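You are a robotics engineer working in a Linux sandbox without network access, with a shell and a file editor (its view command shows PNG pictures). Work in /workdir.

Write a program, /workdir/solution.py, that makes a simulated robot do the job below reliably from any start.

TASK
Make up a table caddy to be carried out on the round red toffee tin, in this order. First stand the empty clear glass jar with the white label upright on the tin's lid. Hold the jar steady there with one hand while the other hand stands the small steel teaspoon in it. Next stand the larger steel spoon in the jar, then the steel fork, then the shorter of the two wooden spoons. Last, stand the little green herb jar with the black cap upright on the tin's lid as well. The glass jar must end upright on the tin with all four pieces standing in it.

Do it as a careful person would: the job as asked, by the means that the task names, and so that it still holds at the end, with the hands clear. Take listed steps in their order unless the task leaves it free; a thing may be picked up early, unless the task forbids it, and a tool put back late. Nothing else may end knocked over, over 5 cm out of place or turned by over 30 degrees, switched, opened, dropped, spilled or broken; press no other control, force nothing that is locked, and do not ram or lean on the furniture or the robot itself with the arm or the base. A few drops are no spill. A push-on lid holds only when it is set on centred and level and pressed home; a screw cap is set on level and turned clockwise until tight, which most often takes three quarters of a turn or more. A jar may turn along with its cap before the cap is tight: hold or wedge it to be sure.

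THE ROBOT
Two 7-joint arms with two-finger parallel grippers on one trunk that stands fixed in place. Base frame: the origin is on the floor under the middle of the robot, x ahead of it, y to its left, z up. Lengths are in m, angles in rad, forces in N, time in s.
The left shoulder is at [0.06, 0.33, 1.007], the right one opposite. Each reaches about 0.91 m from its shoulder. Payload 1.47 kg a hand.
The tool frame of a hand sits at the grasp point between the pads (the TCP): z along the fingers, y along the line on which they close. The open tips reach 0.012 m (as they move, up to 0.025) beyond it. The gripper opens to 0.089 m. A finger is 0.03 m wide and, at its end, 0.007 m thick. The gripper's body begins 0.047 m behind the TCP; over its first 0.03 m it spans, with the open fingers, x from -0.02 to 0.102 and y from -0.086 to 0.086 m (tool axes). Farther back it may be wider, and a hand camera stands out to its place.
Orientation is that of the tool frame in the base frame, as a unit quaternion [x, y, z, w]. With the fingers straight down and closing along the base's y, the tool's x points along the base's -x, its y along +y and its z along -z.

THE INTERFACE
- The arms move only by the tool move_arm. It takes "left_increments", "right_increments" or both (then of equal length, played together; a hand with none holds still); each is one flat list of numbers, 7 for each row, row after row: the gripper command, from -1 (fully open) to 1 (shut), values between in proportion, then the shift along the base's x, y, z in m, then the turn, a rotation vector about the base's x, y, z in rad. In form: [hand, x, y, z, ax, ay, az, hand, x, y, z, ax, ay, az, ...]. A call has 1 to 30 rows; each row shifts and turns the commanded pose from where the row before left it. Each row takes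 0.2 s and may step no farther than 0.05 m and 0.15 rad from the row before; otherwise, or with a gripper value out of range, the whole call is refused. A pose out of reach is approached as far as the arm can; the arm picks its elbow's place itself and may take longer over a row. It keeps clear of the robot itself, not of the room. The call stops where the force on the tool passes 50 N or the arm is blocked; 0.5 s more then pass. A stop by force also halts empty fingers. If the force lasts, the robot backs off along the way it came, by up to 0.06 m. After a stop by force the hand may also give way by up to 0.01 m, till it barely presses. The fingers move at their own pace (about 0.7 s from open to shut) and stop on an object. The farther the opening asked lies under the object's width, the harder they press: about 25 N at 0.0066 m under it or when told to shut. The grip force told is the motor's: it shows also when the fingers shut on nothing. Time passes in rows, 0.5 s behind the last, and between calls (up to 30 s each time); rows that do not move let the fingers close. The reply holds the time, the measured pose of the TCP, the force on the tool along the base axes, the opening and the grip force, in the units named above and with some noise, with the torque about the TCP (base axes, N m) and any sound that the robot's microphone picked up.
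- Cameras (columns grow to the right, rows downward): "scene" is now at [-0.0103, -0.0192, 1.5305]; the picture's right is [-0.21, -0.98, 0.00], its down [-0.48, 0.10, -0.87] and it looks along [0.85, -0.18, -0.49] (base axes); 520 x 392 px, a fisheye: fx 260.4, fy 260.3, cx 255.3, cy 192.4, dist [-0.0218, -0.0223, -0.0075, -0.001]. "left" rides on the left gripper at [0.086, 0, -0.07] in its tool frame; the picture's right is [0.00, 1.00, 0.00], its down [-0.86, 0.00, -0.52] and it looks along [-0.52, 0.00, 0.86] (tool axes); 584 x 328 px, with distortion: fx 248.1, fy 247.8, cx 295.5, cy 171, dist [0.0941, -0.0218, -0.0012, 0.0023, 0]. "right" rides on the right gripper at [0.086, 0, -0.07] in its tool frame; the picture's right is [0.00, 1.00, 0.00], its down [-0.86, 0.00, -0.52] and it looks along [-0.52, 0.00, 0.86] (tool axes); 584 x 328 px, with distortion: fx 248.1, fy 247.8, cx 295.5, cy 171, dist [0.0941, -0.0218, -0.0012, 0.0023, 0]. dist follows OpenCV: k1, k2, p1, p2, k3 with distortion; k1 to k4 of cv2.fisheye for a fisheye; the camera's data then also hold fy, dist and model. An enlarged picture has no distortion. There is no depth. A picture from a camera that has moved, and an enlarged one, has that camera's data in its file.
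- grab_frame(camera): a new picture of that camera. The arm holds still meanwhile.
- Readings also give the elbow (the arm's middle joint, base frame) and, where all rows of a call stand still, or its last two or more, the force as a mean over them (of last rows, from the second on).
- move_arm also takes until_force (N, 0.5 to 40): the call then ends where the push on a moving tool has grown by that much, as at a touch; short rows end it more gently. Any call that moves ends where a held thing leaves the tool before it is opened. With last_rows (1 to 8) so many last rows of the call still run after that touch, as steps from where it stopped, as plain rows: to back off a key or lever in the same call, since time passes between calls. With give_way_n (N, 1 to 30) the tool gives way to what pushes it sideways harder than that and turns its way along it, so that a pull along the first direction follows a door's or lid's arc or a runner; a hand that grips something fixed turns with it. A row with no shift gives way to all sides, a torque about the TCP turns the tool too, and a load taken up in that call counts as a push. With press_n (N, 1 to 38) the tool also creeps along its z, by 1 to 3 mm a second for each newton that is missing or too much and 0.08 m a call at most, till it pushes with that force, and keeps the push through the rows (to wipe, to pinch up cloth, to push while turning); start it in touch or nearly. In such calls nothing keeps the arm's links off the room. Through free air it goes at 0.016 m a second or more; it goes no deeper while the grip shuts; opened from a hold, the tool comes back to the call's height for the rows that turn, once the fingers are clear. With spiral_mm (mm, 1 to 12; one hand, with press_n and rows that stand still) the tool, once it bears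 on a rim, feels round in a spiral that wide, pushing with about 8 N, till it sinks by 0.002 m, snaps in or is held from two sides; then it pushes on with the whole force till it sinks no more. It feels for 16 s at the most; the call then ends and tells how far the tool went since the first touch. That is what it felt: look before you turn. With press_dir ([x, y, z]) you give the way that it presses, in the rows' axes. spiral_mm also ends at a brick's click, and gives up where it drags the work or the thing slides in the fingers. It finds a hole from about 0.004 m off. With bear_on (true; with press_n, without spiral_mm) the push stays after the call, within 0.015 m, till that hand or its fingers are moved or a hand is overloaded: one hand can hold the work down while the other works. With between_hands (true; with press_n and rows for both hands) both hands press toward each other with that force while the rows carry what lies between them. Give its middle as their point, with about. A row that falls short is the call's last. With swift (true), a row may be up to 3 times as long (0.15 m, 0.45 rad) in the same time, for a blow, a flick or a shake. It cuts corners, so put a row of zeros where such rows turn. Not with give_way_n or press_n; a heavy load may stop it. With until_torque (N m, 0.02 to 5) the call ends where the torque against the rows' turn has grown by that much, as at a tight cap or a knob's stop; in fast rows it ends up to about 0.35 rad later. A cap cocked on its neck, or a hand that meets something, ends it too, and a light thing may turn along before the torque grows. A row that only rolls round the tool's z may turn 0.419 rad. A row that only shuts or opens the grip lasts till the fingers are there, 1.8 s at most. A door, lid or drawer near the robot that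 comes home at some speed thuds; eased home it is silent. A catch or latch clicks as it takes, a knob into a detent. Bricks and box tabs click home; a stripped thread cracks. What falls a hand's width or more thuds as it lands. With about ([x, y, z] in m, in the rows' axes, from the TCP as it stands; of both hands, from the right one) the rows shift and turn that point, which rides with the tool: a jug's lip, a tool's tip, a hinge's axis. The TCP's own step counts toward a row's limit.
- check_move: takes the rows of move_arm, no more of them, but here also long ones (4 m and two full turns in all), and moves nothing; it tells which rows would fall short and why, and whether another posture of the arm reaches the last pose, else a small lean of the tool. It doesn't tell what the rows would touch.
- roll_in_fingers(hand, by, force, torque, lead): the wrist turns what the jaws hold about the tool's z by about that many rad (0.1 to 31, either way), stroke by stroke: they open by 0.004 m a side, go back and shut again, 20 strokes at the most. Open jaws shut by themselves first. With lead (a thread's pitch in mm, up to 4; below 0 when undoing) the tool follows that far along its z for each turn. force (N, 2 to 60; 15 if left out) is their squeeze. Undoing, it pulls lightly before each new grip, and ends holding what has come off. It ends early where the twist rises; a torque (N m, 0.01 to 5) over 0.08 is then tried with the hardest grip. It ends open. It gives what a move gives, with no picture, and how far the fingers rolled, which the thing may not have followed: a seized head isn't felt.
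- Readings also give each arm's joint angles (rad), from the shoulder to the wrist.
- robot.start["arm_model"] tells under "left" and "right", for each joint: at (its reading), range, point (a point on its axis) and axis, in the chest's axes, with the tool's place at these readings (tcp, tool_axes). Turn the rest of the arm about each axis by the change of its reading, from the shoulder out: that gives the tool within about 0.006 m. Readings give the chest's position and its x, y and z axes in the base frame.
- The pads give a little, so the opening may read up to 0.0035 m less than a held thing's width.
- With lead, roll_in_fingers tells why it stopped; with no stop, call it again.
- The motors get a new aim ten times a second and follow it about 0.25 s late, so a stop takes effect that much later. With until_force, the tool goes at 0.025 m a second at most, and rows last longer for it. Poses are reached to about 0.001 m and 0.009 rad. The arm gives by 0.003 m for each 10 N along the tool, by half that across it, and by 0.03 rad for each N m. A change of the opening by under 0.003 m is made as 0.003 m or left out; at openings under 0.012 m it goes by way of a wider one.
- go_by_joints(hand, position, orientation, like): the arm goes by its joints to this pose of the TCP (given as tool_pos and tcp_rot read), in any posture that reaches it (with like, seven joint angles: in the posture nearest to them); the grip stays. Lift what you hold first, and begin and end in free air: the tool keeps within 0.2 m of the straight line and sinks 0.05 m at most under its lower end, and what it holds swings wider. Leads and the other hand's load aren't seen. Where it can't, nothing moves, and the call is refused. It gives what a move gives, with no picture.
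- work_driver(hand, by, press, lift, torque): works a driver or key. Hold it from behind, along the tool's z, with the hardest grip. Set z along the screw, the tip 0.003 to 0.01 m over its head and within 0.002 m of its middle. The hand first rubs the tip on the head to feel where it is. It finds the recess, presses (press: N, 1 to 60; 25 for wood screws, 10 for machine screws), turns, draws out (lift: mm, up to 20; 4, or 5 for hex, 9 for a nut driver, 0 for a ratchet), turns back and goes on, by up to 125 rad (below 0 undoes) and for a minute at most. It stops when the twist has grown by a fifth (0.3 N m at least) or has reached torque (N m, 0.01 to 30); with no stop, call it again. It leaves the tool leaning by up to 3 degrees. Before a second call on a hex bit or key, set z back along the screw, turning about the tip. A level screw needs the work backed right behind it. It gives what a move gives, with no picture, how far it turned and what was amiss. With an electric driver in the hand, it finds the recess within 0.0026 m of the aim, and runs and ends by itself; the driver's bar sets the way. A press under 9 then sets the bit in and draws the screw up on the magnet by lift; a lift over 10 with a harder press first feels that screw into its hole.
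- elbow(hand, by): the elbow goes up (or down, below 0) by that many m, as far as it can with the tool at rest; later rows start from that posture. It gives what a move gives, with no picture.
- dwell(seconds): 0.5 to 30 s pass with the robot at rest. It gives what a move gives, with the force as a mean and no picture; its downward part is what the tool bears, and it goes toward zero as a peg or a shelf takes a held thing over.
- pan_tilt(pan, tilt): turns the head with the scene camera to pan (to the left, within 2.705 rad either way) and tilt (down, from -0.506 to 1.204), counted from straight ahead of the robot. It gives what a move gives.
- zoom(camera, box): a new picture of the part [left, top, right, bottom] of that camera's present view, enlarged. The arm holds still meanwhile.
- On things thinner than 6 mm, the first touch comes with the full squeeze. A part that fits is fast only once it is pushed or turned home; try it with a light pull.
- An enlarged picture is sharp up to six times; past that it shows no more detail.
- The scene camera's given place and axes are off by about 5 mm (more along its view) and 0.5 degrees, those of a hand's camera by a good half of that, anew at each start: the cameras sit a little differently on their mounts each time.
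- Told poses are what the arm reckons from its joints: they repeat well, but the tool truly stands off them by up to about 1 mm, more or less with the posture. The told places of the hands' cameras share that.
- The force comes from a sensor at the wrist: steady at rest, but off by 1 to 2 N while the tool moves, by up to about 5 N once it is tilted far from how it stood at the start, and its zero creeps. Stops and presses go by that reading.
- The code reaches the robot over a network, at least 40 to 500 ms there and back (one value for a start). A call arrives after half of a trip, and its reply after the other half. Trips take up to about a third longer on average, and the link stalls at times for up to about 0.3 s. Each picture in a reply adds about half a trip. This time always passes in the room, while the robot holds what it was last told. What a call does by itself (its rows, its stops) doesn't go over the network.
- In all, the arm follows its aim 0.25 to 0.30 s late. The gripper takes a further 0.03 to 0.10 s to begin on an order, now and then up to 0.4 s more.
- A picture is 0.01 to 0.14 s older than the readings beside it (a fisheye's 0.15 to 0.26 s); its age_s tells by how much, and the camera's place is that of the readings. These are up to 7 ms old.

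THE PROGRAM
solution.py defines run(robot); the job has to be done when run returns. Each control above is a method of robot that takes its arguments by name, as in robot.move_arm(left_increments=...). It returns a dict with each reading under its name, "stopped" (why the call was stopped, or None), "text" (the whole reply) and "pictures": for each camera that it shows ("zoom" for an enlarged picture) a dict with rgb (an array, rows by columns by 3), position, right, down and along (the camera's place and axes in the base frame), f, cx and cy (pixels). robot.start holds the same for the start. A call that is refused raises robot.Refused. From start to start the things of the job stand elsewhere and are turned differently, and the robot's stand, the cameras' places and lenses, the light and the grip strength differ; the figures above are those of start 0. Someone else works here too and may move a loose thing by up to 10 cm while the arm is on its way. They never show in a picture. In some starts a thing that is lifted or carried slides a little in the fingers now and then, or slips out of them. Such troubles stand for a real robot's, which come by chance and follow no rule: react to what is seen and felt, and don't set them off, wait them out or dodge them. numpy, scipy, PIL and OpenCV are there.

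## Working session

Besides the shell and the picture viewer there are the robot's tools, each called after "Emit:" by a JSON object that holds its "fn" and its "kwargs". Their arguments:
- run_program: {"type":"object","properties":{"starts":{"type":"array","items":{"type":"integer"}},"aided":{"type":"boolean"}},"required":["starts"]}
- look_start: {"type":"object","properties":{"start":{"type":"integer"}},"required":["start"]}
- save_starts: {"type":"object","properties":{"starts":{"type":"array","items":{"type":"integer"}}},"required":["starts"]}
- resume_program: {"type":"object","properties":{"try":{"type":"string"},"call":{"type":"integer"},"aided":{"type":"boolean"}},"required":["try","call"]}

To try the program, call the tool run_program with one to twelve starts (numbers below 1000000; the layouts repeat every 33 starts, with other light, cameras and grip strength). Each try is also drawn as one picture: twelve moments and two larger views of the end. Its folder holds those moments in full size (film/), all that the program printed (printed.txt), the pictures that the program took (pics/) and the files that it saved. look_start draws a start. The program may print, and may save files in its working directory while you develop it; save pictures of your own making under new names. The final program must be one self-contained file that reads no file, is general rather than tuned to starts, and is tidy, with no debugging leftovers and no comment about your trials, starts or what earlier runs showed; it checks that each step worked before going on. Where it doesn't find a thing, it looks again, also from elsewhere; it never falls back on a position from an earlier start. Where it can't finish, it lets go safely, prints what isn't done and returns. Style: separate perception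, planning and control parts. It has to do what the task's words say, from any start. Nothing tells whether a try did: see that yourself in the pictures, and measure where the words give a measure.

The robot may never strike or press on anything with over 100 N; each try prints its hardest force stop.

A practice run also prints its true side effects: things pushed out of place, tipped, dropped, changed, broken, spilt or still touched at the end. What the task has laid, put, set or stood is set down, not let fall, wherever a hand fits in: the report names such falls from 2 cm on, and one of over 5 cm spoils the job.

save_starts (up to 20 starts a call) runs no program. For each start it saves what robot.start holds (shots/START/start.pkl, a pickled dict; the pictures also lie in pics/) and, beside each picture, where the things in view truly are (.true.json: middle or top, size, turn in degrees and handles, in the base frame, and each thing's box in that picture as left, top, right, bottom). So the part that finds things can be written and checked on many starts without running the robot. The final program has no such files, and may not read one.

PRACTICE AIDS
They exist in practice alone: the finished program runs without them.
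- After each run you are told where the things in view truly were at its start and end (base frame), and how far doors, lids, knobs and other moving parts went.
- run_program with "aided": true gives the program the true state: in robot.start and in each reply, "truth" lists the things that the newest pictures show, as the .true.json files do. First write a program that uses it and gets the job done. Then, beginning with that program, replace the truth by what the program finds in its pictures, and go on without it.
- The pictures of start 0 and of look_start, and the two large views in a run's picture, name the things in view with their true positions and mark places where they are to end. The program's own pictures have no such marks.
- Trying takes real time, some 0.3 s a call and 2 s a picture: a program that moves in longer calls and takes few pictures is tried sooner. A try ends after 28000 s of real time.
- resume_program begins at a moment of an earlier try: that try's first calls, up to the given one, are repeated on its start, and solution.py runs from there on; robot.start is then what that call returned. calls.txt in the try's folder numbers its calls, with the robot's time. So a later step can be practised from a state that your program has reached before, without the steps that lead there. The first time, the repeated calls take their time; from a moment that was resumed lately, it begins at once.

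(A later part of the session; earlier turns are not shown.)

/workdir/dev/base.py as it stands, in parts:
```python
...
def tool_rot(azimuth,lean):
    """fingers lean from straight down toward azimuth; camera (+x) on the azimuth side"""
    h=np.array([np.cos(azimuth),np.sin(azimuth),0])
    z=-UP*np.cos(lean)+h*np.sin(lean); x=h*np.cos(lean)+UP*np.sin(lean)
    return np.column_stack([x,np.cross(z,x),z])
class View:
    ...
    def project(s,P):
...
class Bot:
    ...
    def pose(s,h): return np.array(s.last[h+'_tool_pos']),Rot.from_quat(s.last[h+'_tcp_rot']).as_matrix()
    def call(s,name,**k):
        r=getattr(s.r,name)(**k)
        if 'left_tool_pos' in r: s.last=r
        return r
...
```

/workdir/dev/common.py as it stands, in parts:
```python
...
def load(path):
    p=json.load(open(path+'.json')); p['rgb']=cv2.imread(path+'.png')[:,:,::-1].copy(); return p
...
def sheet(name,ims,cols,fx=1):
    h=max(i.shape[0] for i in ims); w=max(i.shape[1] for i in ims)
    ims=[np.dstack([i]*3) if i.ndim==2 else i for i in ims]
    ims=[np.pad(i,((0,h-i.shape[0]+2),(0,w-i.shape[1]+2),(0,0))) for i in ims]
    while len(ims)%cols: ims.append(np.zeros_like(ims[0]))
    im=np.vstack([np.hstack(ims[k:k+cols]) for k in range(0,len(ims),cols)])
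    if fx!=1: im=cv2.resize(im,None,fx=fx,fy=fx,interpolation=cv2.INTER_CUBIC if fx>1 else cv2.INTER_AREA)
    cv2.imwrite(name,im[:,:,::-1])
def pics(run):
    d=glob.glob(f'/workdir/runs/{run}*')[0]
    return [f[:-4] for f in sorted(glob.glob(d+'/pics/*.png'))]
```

View /workdir/dev/v.png

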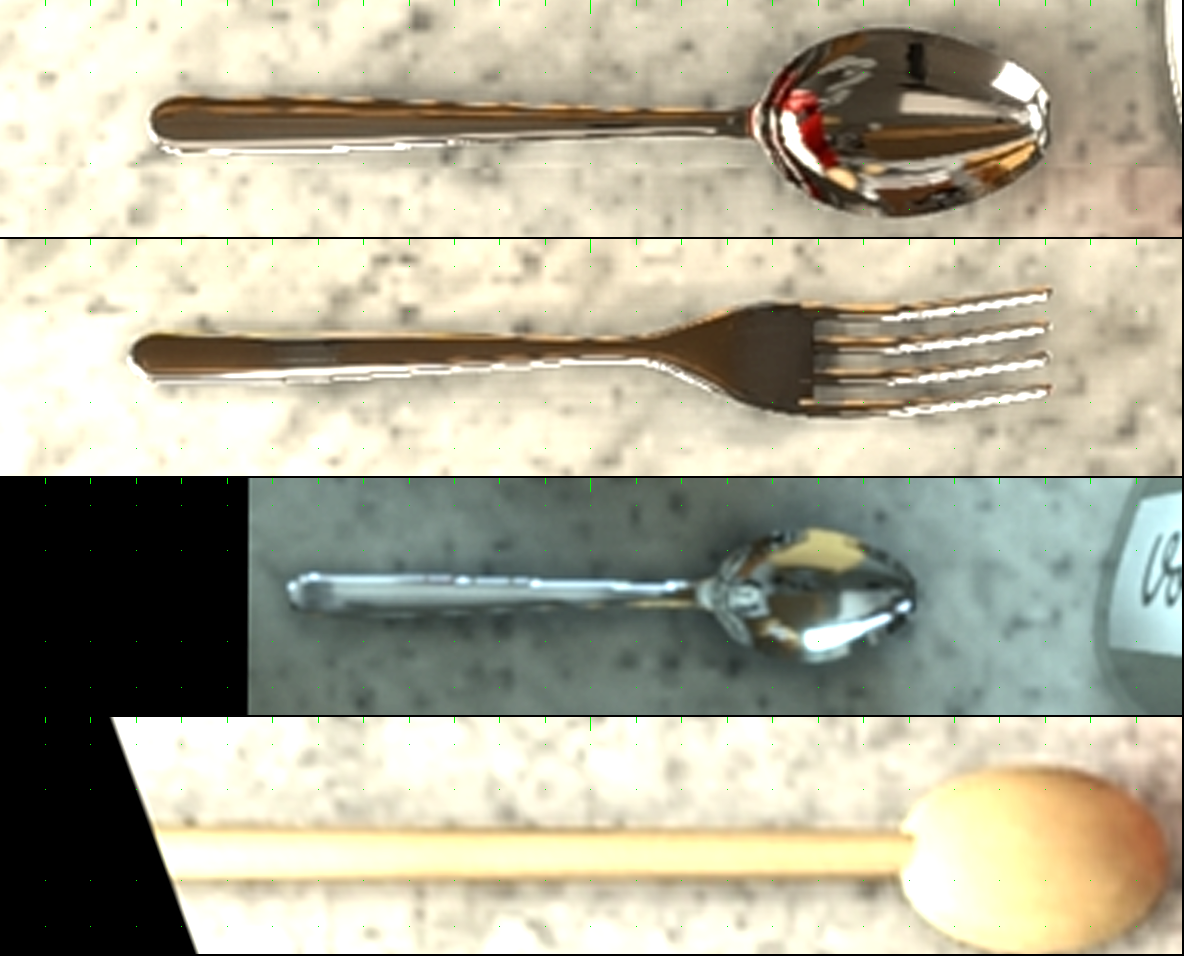

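```bash
cd /workdir; cat > dev/exp3.py <<'E'
D=np.radians
def hd(a): return np.array([np.cos(a),np.sin(a),0.0])
class Arm:
    def __init__(s,b,side):
        s.b=b;s.side=side;s.g=-1.0
        s.p,s.R=b.pose(side); s.az=-np.pi if side=='left' else np.pi; s.lean=0.0
    def val(s,k): return s.b.last[s.side+'_'+k]
    def log(s,tag):
        p,R=s.b.pose(s.side)
        print(f"{s.b.last['clock']:.0f} {s.side[0]} {tag} p{p.round(4).tolist()} e{((p-s.p)*1e3).round(1).tolist()} r{np.linalg.norm(Rot.from_matrix(R@s.R.T).as_rotvec()):.3f} gap {s.val('finger_gap')} F{s.val('force')} q{np.round(s.val('joint angles'),1).tolist()}",(s.b.last['stopped'] or '')[:110],[l for l in s.b.last['text'].split('\n') if 'sound' in l or 'heard' in l])
    def go(s,p,az=None,lean=None,step=0.03,turn=0.11,tag='',**k):
        p=np.array(p,float); az=s.az if az is None else az; lean=s.lean if lean is None else lean
        n=max(1,int(np.ceil(max(np.linalg.norm(p-s.p)/step,np.hypot(az-s.az,lean-s.lean)/turn))))
        rows=[];P=[];p0,R0=s.p,s.R
        for t in np.arange(1,n+1)/n:
            a,l=s.az+t*(az-s.az),s.lean+t*(lean-s.lean)
            p1=s.p+t*(p-s.p); R1=tool_rot(a,l)
            rows.append([s.g,*(p1-p0),*Rot.from_matrix(R1@R0.T).as_rotvec()]); p0,R0=p1,R1
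        for i in range(0,n,30):
            r=s.b.call('move_arm',**{s.side+'_increments':[float(v) for row in rows[i:i+30] for v in row]},**k)
            if r['stopped']: break
        s.az,s.lean=az,lean
        if r['stopped']: s.p,s.R=s.b.pose(s.side)
        else: s.p,s.R=p0,R0
        s.log(tag); return r['stopped']
    def up(s,dz,**k): return s.go(s.p+[0,0,dz],**k)
    def open(s,w):
        s.g=float(np.clip(1-2*w/0.089,-1,1)); s.b.call('move_arm',**{s.side+'_increments':[s.g,0,0,0,0,0,0]}); s.log('grip')
PIECES={'teaspoon':(0.14,0.118,0.011),'spoon':(0.189,0.14,0.015),'fork':(0.195,0.145,0.02),'short wooden spoon':(0.246,0.16,0.0055)}
def run(robot):
    b=Bot(robot); L=Arm(b,'left'); R=Arm(b,'right'); T={}
    def note(r):
        for t in r.get('truth',[]):
            if 'centre' in t: T[t['name']]=t
    note(robot.start)
    def shot(c,box=None):
        r=robot.zoom(camera=c,box=box) if box else robot.grab_frame(camera=c); note(r)
        return list(r['pictures'].values())[0]
    def scene(P,half):
        u,v=sv.project(P); return shot('scene',[int(u-half),int(v-half),int(u+half),int(v+half)])
    def C(n): return np.array(T[n]['centre'])
    def rep(*ns):
        for n in ns: print('   T',n,T[n]['centre'],T[n]['yaw'],T[n]['tilt'],T[n]['foot_top_z'])
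    b.call('pan_tilt',pan=0.0,tilt=0.75)
    PL=[0.33,0.42,1.15]; PR=[0.33,-0.42,1.15]
    L.go(PL,D(-45),0.4); R.go(PR,D(45),0.4)
    sv=View(shot('scene')); scene([0.52,0.05,0.95],135)
    tin=C('tin of toffees'); G=tin+0.028*hd(D(60)); G[2]=0.988
    # jar
    J=C('glass jar'); az=(D(T['glass jar']['yaw'])+D(35))%(np.pi/2)-D(35)
    R.go([J[0]-0.037*np.cos(az),J[1]-0.037*np.sin(az),1.10],az,0.55); shot('right'); J=C('glass jar')
    az=(D(T['glass jar']['yaw'])+D(35))%(np.pi/2)-D(35)
    R.go([J[0],J[1],1.06],az); R.go([J[0],J[1],1.012],until_force=5); R.open(0)
    R.up(0.02); R.go([J[0],J[1],1.012+0.095]); R.go([G[0],G[1],1.107],0.0); R.up(-0.03,until_force=4,tag='set'); R.open(0.089); R.up(0.06)
    R.go([0.56,-0.2,1.17],0.0); scene(G+[0,0,0.08],45); rep('glass jar'); G=C('glass jar'); G[2]=0.988
    def pick(A,name,side):
        length,sgrip,tipz=PIECES[name]
        def where():
            c=C(name); yaw=D(T[name]['yaw'])
            if name.startswith('short'): yaw+=np.pi/2
            return c,yaw
        c,yaw=where(); A.open(0.03)
        az=yaw if np.cos(yaw-side)>0 else yaw+np.pi; az=(az-side+np.pi)%(2*np.pi)-np.pi+side
        A.go([c[0],c[1],1.08]-0.037*hd(az),az,0.55); shot(A.side); c,yaw=where()
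        if name=='teaspoon':
            m=c-0.0*hd(yaw); A.open(0); A.go([m[0],m[1],1.03],az-np.pi/2,0.0); A.go([m[0],m[1],0.96]); A.up(-0.03,until_force=3,tag='press')
            goal=np.array([tin[0]+0.165,m[1]-0.005,A.p[2]]); 
            A.go(goal,step=0.008,press_n=4,tag='drag'); A.p,A.R=b.pose(A.side); A.go([*A.p[:2],1.03]); A.open(0.03)
            A.go([goal[0],goal[1],1.08]-0.037*hd(az),az,0.55); shot(A.side); rep(name); c,yaw=where()
        az=yaw if np.cos(yaw-side)>0 else yaw+np.pi; az=(az-side+np.pi)%(2*np.pi)-np.pi+side
        tip=c+hd(yaw)*length/2; tip[2]=0.91+tipz; g=tip-hd(yaw)*sgrip
        A.go([g[0],g[1],1.03],az,0.0); A.go([g[0],g[1],0.955]); A.up(-0.03,until_force=3,tag='touch'); A.up(0.0005); A.open(0)
        p,Rm=b.pose(A.side); tl=Rm.T@(tip-p)
        A.up(0.03,step=0.01,tag='lift'); shot(A.side); rep(name)
        return tl
    def insert(A,name,tl,heading):
        h=hd(heading); t=D(14)
        if tl[0]<0: az,lean=heading,np.pi/2-t
        else: az,lean=heading-np.pi*np.sign(heading),-(np.pi/2-t)
        off=tool_rot(az,lean)@tl
        A.go([*A.p[:2],1.12])
        if A.side=='right' and tl[0]>0: A.go([A.p[0]-0.06,A.p[1],1.14],D(-90))
        hov=G+[0,0,0.114+0.02]-0.006*h
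        st=hov+[0,0.12 if A.side=='left' else -0.12,0]
        A.go(st-off,az,lean); A.go(hov-off); scene(G+[0,0,0.13],50); rep(name); print('   expect tip',hov)
        A.go(G+[0,0,0.06]-0.014*h-off,until_force=3,tag='in')
        if not b.last['stopped']: A.go(G+[0,0,-0.002]-0.02*h-off,until_force=3,tag='floor')
        print('   tip above lid',(A.p+off-G).round(4)); scene(G+[0,0,0.1],45); rep(name)
        A.open(0.022); A.go(A.p-0.08*h+[0,0,0.04]); scene(G+[0,0,0.1],45); rep(name,'glass jar')
    tl=pick(R,'teaspoon',0.0)
    L.go([G[0],G[1]+0.15,1.10],D(-90),D(85)); L.go([G[0],G[1]+0.10,1.04]); shot('left'); L.go([G[0],G[1]+0.006,1.035],until_force=4); L.open(0)
    insert(R,'teaspoon',tl,D(45)); shot('left')
    R.go(PR,D(45),0.4)
    L.open(0.089); L.go(L.p+[0,0.1,0.01],step=0.015); L.go([0.42,0.22,1.12],0.0,0.4)
    for name in ('spoon','fork','short wooden spoon'):
        tl=pick(L,name,D(90) if name!='short wooden spoon' else D(-90)); insert(L,name,tl,D(-45))
        L.go([0.40,0.22,1.15],0.0,0.4); G=C('glass jar'); G[2]=0.988
    L.go(PL,D(-45),0.4)
    scene([0.5,-0.1,0.95],80); H=C('spice jar'); az=np.arctan2(*(tin-H)[1::-1]); R.open(0.07)
    R.go([H[0],H[1],1.05]-0.06*hd(az),az,D(72)); R.go([H[0],H[1],0.975]-0.05*hd(az)); shot('right'); H=C('spice jar'); R.go([H[0],H[1],0.965],until_force=4); R.open(0)
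    Q=tin-0.058*hd(D(60)); R.up(0.095); R.go([Q[0],Q[1],1.06],D(60)); R.up(-0.03,until_force=3,tag='set'); R.open(0.065); R.go(R.p-0.08*hd(D(60))+[0,0,0.02],step=0.015)
    R.go(PR,D(45),0.4); scene(G+[0,0,0.08],50); rep('glass jar','spice jar',*PIECES)
E
cat dev/base.py dev/exp3.py > solution.py
```

```text
(no output)
```

Emit:
{"fn": "run_program", "kwargs": {"starts": [2], "aided": true}}

```text
start 2: the program ran to its end; ended at 250 s after 137 calls; force stops 0; side effects: none; picture: runs/005_start2/film.png
truly, at the start (base frame, m): glass jar middle [0.685, -0.179, 0.967], turned -109.0 degrees; tin of toffees middle [0.48, -0.03, 0.949], turned -90.0 degrees; teaspoon middle [0.53, -0.18, 0.917], turned 0.0 degrees; spoon middle [0.455, 0.19, 0.919], turned -90.0 degrees; fork middle [0.507, 0.261, 0.921], turned -90.0 degrees; short wooden spoon middle [0.39, 0.2, 0.916], turned 0.0 degrees; spice jar middle [0.419, -0.187, 0.959], turned 180.0 degrees; salt lid middle [0.678, -0.062, 1.048], turned -142.0 degrees; salt canister middle [0.678, -0.062, 0.981], turned -142.0 degrees
truly, at the end (base frame, m): glass jar middle [0.497, -0.008, 1.045], turned -91.0 degrees; tin of toffees middle [0.48, -0.03, 0.949], turned -90.0 degrees; teaspoon middle [0.51, -0.024, 1.058], turned -147.0 degrees; spoon middle [0.513, -0.028, 1.079], turned 95.0 degrees; fork middle [0.511, -0.017, 1.078], turned 127.0 degrees; short wooden spoon middle [0.513, -0.023, 1.102], turned 36.0 degrees; spice jar middle [0.453, -0.081, 1.037], turned 171.0 degrees; front left ring knob middle [0.364, -0.402, 0.812], turned to 0.0 degrees (shut 0.0, open 180.0); scouring sponge middle [0.58, 0.36, 0.924]; front right ring knob middle [0.364, -0.474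, 0.812], turned to 0.0 degrees (shut 0.0, open 180.0); rear left ring knob middle [0.364, -0.546, 0.812], turned to 0.0 degrees (shut 0.0, open 180.0); apricot middle [0.643, 0.366, 0.949], turned -90.0 degrees; tomato middle [0.654, 0.324, 0.954], turned 110.0 degrees; tomato middle [0.67, 0.407, 0.955], turned 160.0 degrees; rear right ring knob middle [0.364, -0.618, 0.812], turned to 0.0 degrees (shut 0.0, open 180.0); oven heat knob middle [0.364, -0.69, 0.812], turned to 0.0 degrees (shut 0.0, open 220.0)
truly, parts that move: cutlery drawer slides from 0 (shut) to 370 (open) mm: 0 at the start, 0 to 0 on the way, 0 at the end; front left ring knob turns from 0 (shut) to 180 (open) degrees: 0 at the start, 0 to 0 on the way, 0 at the end; front right ring knob turns from 0 (shut) to 180 (open) degrees: 0 at the start, 0 to 0 on the way, 0 at the end; rear left ring knob turns from 0 (shut) to 180 (open) degrees: 0 at the start, 0 to 0 on the way, 0 at the end; rear right ring knob turns from 0 (shut) to 180 (open) degrees: 0 at the start, 0 to 0 on the way, 0 at the end; oven heat knob turns from 0 (shut) to 220 (open) degrees: 0 at the start, 0 to 0 on the way, 0 at the end; blender button slides from 0 (shut) to 2 (open) mm: -0 at the start, -0 to -0 on the way, -0 at the end; utensil drawer slides from 0 (shut) to 370 (open) mm: 0 at the start, 0 to 0 on the way, 0 at the end
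 2.2, 2.2, 0.2, -2.1]  []
223 l  p[0.4378, 0.0488, 1.2] e[-0.1, 0.4, -1.2] r0.004 gap 0.022 F[0.2, 1.0, -0.7] q[0.5, -0.6, 0.2, 2.4, 1.7, 0.1, -1.6]  []
   T short wooden spoon [0.513, -0.023, 1.102] 36.0 30 [0.99, 1.214]
   T glass jar [0.497, -0.008, 1.045] -91.0 0 [0.988, 1.102]
226 l  p[0.3992, 0.2199, 1.1499] e[-0.8, -0.1, -0.1] r0.006 gap 0.022 F[0.0, 0.4, -0.1] q[-0.4, -0.8, 0.5, 2.2, 0.4, 1.3, -0.1]  []
228 l  p[0.3295, 0.4209, 1.1508] e[-0.5, 0.9, 0.8] r0.007 gap 0.022 F[0.5, 0.4, 0.5] q[-0.2, -0.8, -0.3, 2.2, 0.2, 1.5, -1.2]  []
230 r grip p[0.3312, -0.4219, 1.1502] e[1.2, -1.9, 0.2] r0.006 gap 0.0699 F[-0.3, 0.7, 0.7] q[0.7, -1.1, -0.6, 2.2, -0.4, 1.6, -0.6]  []
233 r  p[0.3988, -0.2444, 1.0506] e[1.5, -1.5, 0.6] r0.009 gap 0.0699 F[-0.3, 1.9, 2.4] q[1.0, -1.6, -1.3, 2.8, -0.4, 0.7, -0.9]  []
234 r  p[0.4018, -0.2351, 0.9746] e[0.9, -1.5, -0.4] r0.007 gap 0.0699 F[-0.3, 2.5, 2.3] q[1.0, -1.6, -1.5, 2.9, -0.5, 0.6, -1.1]  []
237 r  p[0.4203, -0.1894, 0.965] e[1.3, -2.4, 0.0] r0.006 gap 0.0699 F[0.1, 2.0, 2.9] q[1.2, -1.4, -1.6, 2.9, -0.6, 0.3, -1.0]  []
239 r grip p[0.4198, -0.1884, 0.9652] e[0.8, -1.4, 0.2] r0.009 gap 0.0384 F[-0.4, 2.0, 3.3] q[1.2, -1.4, -1.6, 2.9, -0.6, 0.3, -1.0]  []
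240 r  p[0.4204, -0.1886, 1.0608] e[1.4, -1.6, 0.8] r0.007 gap 0.0384 F[0.0, 1.9, 0.9] q[1.2, -1.5, -1.2, 2.8, -0.5, 0.5, -0.8]  []
242 r  p[0.4518, -0.0818, 1.0596] e[0.8, -1.6, -0.4] r0.006 gap 0.0384 F[-0.5, 2.2, 1.8] q[1.6, -0.9, -1.2, 2.8, -0.4, -0.2, -0.5]  []
244 r set p[0.4528, -0.0818, 1.0432] e[0.0, 0.0, 0.0] r0.000 gap 0.0384 F[-0.2, 2.3, 2.3] q[1.6, -0.9, -1.3, 2.8, -0.4, -0.3, -0.6] stopped in row 2 (right hand): the force on the tool changed by as much as was asked; the commanded pose now l []
245 r grip p[0.4528, -0.0818, 1.0432] e[0.0, 0.0, 0.0] r0.003 gap 0.0644 F[-0.3, 2.1, 2.6] q[1.6, -0.9, -1.3, 2.8, -0.4, -0.3, -0.6]  []
247 r  p[0.4119, -0.1505, 1.0627] e[-0.9, 0.6, -0.5] r0.006 gap 0.0644 F[-0.4, 2.0, 2.4] q[1.2, -1.2, -1.1, 2.9, -0.5, 0.1, -0.6]  []
250 r  p[0.3285, -0.4198, 1.1501] e[-1.5, 0.2, 0.1] r0.007 gap 0.0644 F[-0.7, 0.9, 1.5] q[0.8, -1.2, -0.6, 2.2, -0.4, 1.6, -0.5]  []
   T glass jar [0.497, -0.008, 1.045] -91.0 0 [0.988, 1.102]
   T spice jar [0.453, -0.081, 1.037] 171.0 0 [0.988, 1.086]
   T teaspoon [0.51, -0.024, 1.058] -147.0 76 [0.987, 1.129]
   T spoon [0.513, -0.028, 1.079] 95.0 70 [0.986, 1.173]
   T fork [0.511, -0.017, 1.078] 127.0 65 [0.984, 1.172]
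   T short wooden spoon [0.513, -0.023, 1.102] 36.0 30 [0.99, 1.214]
```

```bash
cd /workdir; grep -E "^   |touch|lift|press|drag| in |floor|set|stopped" runs/005_start2/printed.txt | sed 's/stopped in row.*/STOP/; s/\[\]$//' | cut -c1-170; cd dev; python3 -c "
from common import *
P=[p for p in pics('005') if 'zoom' in p]
ims=[load(p)['rgb'] for p in P]
sheet('v.png',ims[2:14]+ims[-1:],5,0.55)
"
```

```text
21 r  p[0.6852, -0.1778, 1.0153] e[0.0, 0.0, 0.0] r0.000 gap 0.0887 F[-0.6, -1.4, 1.6] q[0.1, 0.3, 0.2, 1.7, -0.6, 0.8, 1.0] STOP
29 r set p[0.4943, -0.0061, 1.0942] e[0.0, 0.0, 0.0] r0.000 gap 0.0832 F[-0.6, 0.0, -1.0] q[0.3, -0.1, 0.5, 1.9, -0.4, 0.9, 0.9] STOP
   T glass jar [0.494, -0.006, 1.045] -90.0 0 [0.988, 1.102]
46 r press p[0.5292, -0.18, 0.9462] e[0.0, 0.0, 0.0] r0.000 gap 0.0 F[-0.1, -0.3, 1.0] q[-0.0, 0.1, 0.3, 2.0, -0.0, 1.1, 1.9] STOP
50 r drag p[0.6439, -0.1838, 0.9464] e[-1.1, 1.2, 0.2] r0.003 gap 0.0 F[-2.7, -0.4, 3.6] q[0.0, 0.5, 0.3, 1.5, -0.1, 1.2, 1.9]  
   T teaspoon [0.642, -0.184, 0.917] 0.0 5 [0.909, 0.925]
62 r touch p[0.5962, -0.1853, 0.9351] e[0.0, 0.0, 0.0] r0.000 gap 0.03 F[0.1, -0.2, 0.0] q[0.0, 0.3, 0.3, 1.7, -0.1, 1.1, 0.3] STOP
66 r lift p[0.5958, -0.1858, 0.9657] e[-0.4, -0.5, 0.1] r0.003 gap 0.0091 F[0.3, 0.0, -0.7] q[-0.0, 0.3, 0.3, 1.7, -0.1, 1.2, 0.3]  
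   T teaspoon [0.643, -0.185, 0.947] 0.0 3 [0.939, 0.955]
   T teaspoon [0.504, 0.005, 1.188] -136.0 76 [1.118, 1.257]
   expect tip [ 0.48975736 -0.01024264  1.122     ]
93 r in p[0.494, -0.0051, 1.1645] e[0.2, 0.4, -0.6] r0.005 gap 0.0091 F[-0.1, 1.4, 3.1] q[0.2, -0.4, 0.4, 2.2, 2.1, 0.2, 1.1]  
96 r floor p[0.4905, -0.0085, 1.1104] e[0.0, 0.0, 0.0] r0.000 gap 0.0091 F[-0.3, 1.7, 3.2] q[0.1, -0.4, 0.5, 2.3, 2.4, 0.3, 0.9] STOP
   tip above lid [-0.0132 -0.0129  0.0053]
   T teaspoon [0.495, -0.005, 1.06] -136.0 76 [0.99, 1.13]
   T teaspoon [0.491, -0.009, 1.051] -138.0 60 [0.986, 1.116]
   T glass jar [0.493, -0.007, 1.045] -91.0 0 [0.988, 1.102]
126 l touch p[0.4538, 0.2355, 0.9352] e[0.0, 0.0, 0.0] r0.000 gap 0.0296 F[0.2, 0.5, 0.4] q[-1.1, -0.6, 1.2, 2.3, 0.6, 1.1, 1.3] STOP
130 l lift p[0.4536, 0.2359, 0.966] e[-0.2, 0.4, 0.3] r0.003 gap 0.0116 F[0.2, 0.3, -0.9] q[-1.1, -0.6, 1.1, 2.2, 0.6, 1.2, 1.3]  
   T spoon [0.454, 0.19, 0.949] -90.0 1 [0.94, 0.959]
   T spoon [0.509, -0.021, 1.211] 136.0 76 [1.117, 1.305]
   expect tip [ 0.48975736 -0.00175736  1.122     ]
144 l in p[0.5003, -0.0104, 1.1853] e[-1.3, 1.7, -1.1] r0.006 gap 0.0116 F[0.4, 0.6, -0.4] q[1.8, -0.5, -0.8, 2.4, 0.8, -0.4, -1.1]  
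147 l floor p[0.4964, -0.0072, 1.131] e[0.0, 0.0, 0.0] r0.000 gap 0.0116 F[0.4, 0.5, -0.5] q[2.0, -0.6, -1.1, 2.5, 0.6, -0.6, -1.0] STOP
   tip above lid [-0.0151  0.0148  0.0046]
   T spoon [0.496, -0.008, 1.085] 136.0 71 [0.992, 1.177]
   T spoon [0.504, -0.015, 1.072] 138.0 59 [0.986, 1.157]
   T glass jar [0.494, -0.007, 1.045] -92.0 0 [0.988, 1.102]
164 l touch p[0.5071, 0.3088, 0.9353] e[0.0, 0.0, 0.0] r0.000 gap 0.0296 F[-0.1, 0.4, 0.4] q[-1.6, -0.6, 1.4, 2.1, 0.6, 1.2, 1.1] STOP
168 l lift p[0.5068, 0.3096, 0.9663] e[-0.3, 0.8, 0.5] r0.004 gap 0.0108 F[0.1, 0.2, -0.6] q[-1.5, -0.6, 1.4, 2.1, 0.6, 1.3, 1.1]  
   T fork [0.506, 0.261, 0.951] -90.0 0 [0.94, 0.962]
   T fork [0.514, -0.026, 1.214] 135.0 76 [1.117, 1.311]
   expect tip [ 0.48975736 -0.00275736  1.122     ]
182 l in p[0.5062, -0.0178, 1.1904] e[0.9, 0.5, -0.2] r0.002 gap 0.0108 F[0.4, 0.8, -0.5] q[0.5, -0.3, 0.2, 2.1, 2.1, 0.1, -2.1]  
184 l floor p[0.5038, -0.0153, 1.1496] e[0.0, 0.0, 0.0] r0.000 gap 0.0108 F[0.5, 0.4, 0.4] q[0.4, -0.2, 0.3, 2.2, 2.4, 0.2, -2.3] STOP
   tip above lid [-0.0114  0.0129  0.019 ]
   T fork [0.5, -0.012, 1.103] 134.0 69 [1.008, 1.197]
   T fork [0.5, -0.01, 1.08] 132.0 69 [0.985, 1.176]
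   T glass jar [0.496, -0.007, 1.045] -92.0 0 [0.988, 1.102]
201 l touch p[0.3898, 0.163, 0.9351] e[0.0, 0.0, 0.0] r0.000 gap 0.0296 F[0.1, 0.6, 0.8] q[0.2, -0.3, 0.2, 2.4, 0.1, 1.0, -1.2] STOP
205 l lift p[0.3892, 0.1633, 0.9653] e[-0.6, 0.3, -0.3] r0.003 gap 0.0091 F[0.0, 0.5, -0.5] q[0.2, -0.3, 0.2, 2.4, 0.1, 1.1, -1.2]  
   T short wooden spoon [0.389, 0.2, 0.946] 0.0 90 [0.938, 0.954]
   T short wooden spoon [0.51, -0.024, 1.241] 41.0 14 [1.12, 1.362]
   expect tip [ 0.49175736 -0.00275736  1.122     ]
217 l in p[0.4978, -0.0112, 1.2081] e[-1.1, -0.6, 0.1] r0.006 gap 0.0091 F[0.3, 0.6, -0.1] q[0.4, -0.3, 0.3, 2.1, 1.9, 0.1, -1.8]  
220 l floor p[0.4945, -0.0082, 1.1612] e[0.0, 0.0, 0.0] r0.000 gap 0.0091 F[0.2, 0.9, -0.2] q[0.3, -0.3, 0.4, 2.2, 2.2, 0.2, -2.1] STOP
   tip above lid [-0.0143  0.0123  0.0132]
   T short wooden spoon [0.501, -0.014, 1.121] 42.0 15 [1.001, 1.242]
   T short wooden spoon [0.513, -0.023, 1.102] 36.0 30 [0.99, 1.214]
   T glass jar [0.497, -0.008, 1.045] -91.0 0 [0.988, 1.102]
244 r set p[0.4528, -0.0818, 1.0432] e[0.0, 0.0, 0.0] r0.000 gap 0.0384 F[-0.2, 2.3, 2.3] q[1.6, -0.9, -1.3, 2.8, -0.4, -0.3, -0.6] STOP
   T glass jar [0.497, -0.008, 1.045] -91.0 0 [0.988, 1.102]
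   T spice jar [0.453, -0.081, 1.037] 171.0 0 [0.988, 1.086]
   T teaspoon [0.51, -0.024, 1.058] -147.0 76 [0.987, 1.129]
   T spoon [0.513, -0.028, 1.079] 95.0 70 [0.986, 1.173]
   T fork [0.511, -0.017, 1.078] 127.0 65 [0.984, 1.172]
   T short wooden spoon [0.513, -0.023, 1.102] 36.0 30 [0.99, 1.214]
```

View /workdir/dev/v.png

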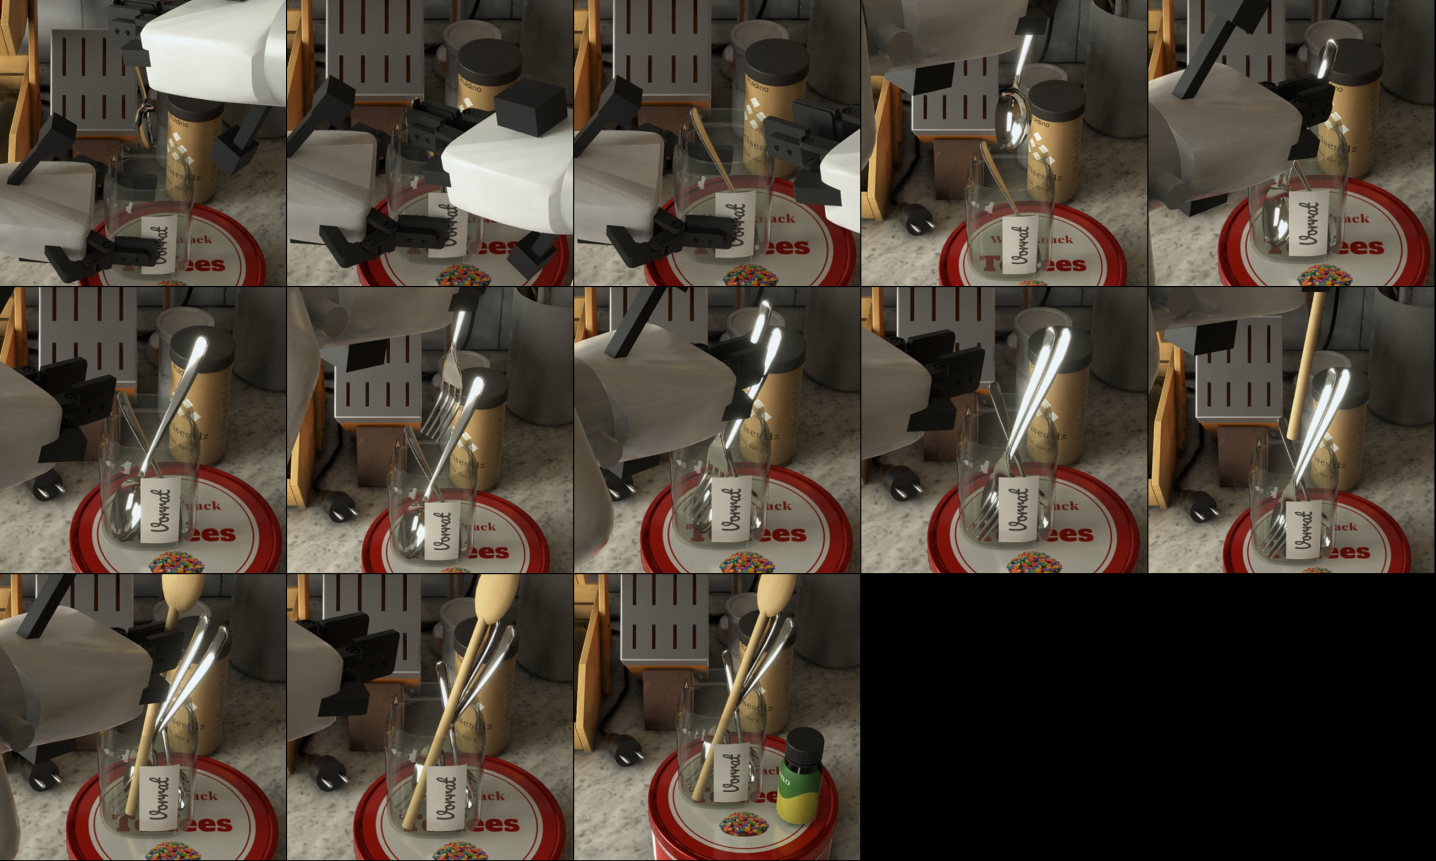

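```bash
cd /workdir; python3 - <<'E'
s=open('dev/exp3.py').read()
s=s.replace("""    def go(s,p,az=None""","""    def inhand(s):
        p,R=s.b.pose(s.side)
        for t in s.b.last.get('truth',[]):
            if 'centre' in t and t['name'] in ('glass jar','spice jar','tin of toffees','teaspoon','spoon','fork','short wooden spoon'):
                c=np.array(t['centre']); old=SEEN.get(t['name']); SEEN[t['name']]=c
                if np.linalg.norm(c-p)<0.12 and s.g>0.99 and t['name']!='tin of toffees': print('      hand',t['name'],((R.T@(c-p))*1e3).round(0).tolist(),t['yaw'],t['tilt'],t['foot_top_z'])
                elif old is not None and np.linalg.norm(c-old)>0.004: print('      MOVED',t['name'],old.tolist(),c.tolist(),t['yaw'],t['tilt'])
    def go(s,p,az=None""")
s=s.replace("s.log(tag); return","s.log(tag); s.inhand(); return")
s=s.replace("(s.b.last['stopped'] or '')[:110]","(s.b.last['stopped'] or '')[:300]")
s=s.replace("class Arm:","SEEN={}\nclass Arm:")
s=s.replace("scene(G+[0,0,0.1],45); rep(name)\n","\n").replace("shot(A.side); rep(name)\n        return tl","\n        return tl")
s=s.replace("D(72)); R.go([H[0]","D(72)); R.go([H[0]")
open('dev/exp3.py','w').write(s)
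E
cat dev/base.py dev/exp3.py > solution.py; python3 -m py_compile solution.py
```

```text
(no output)
```

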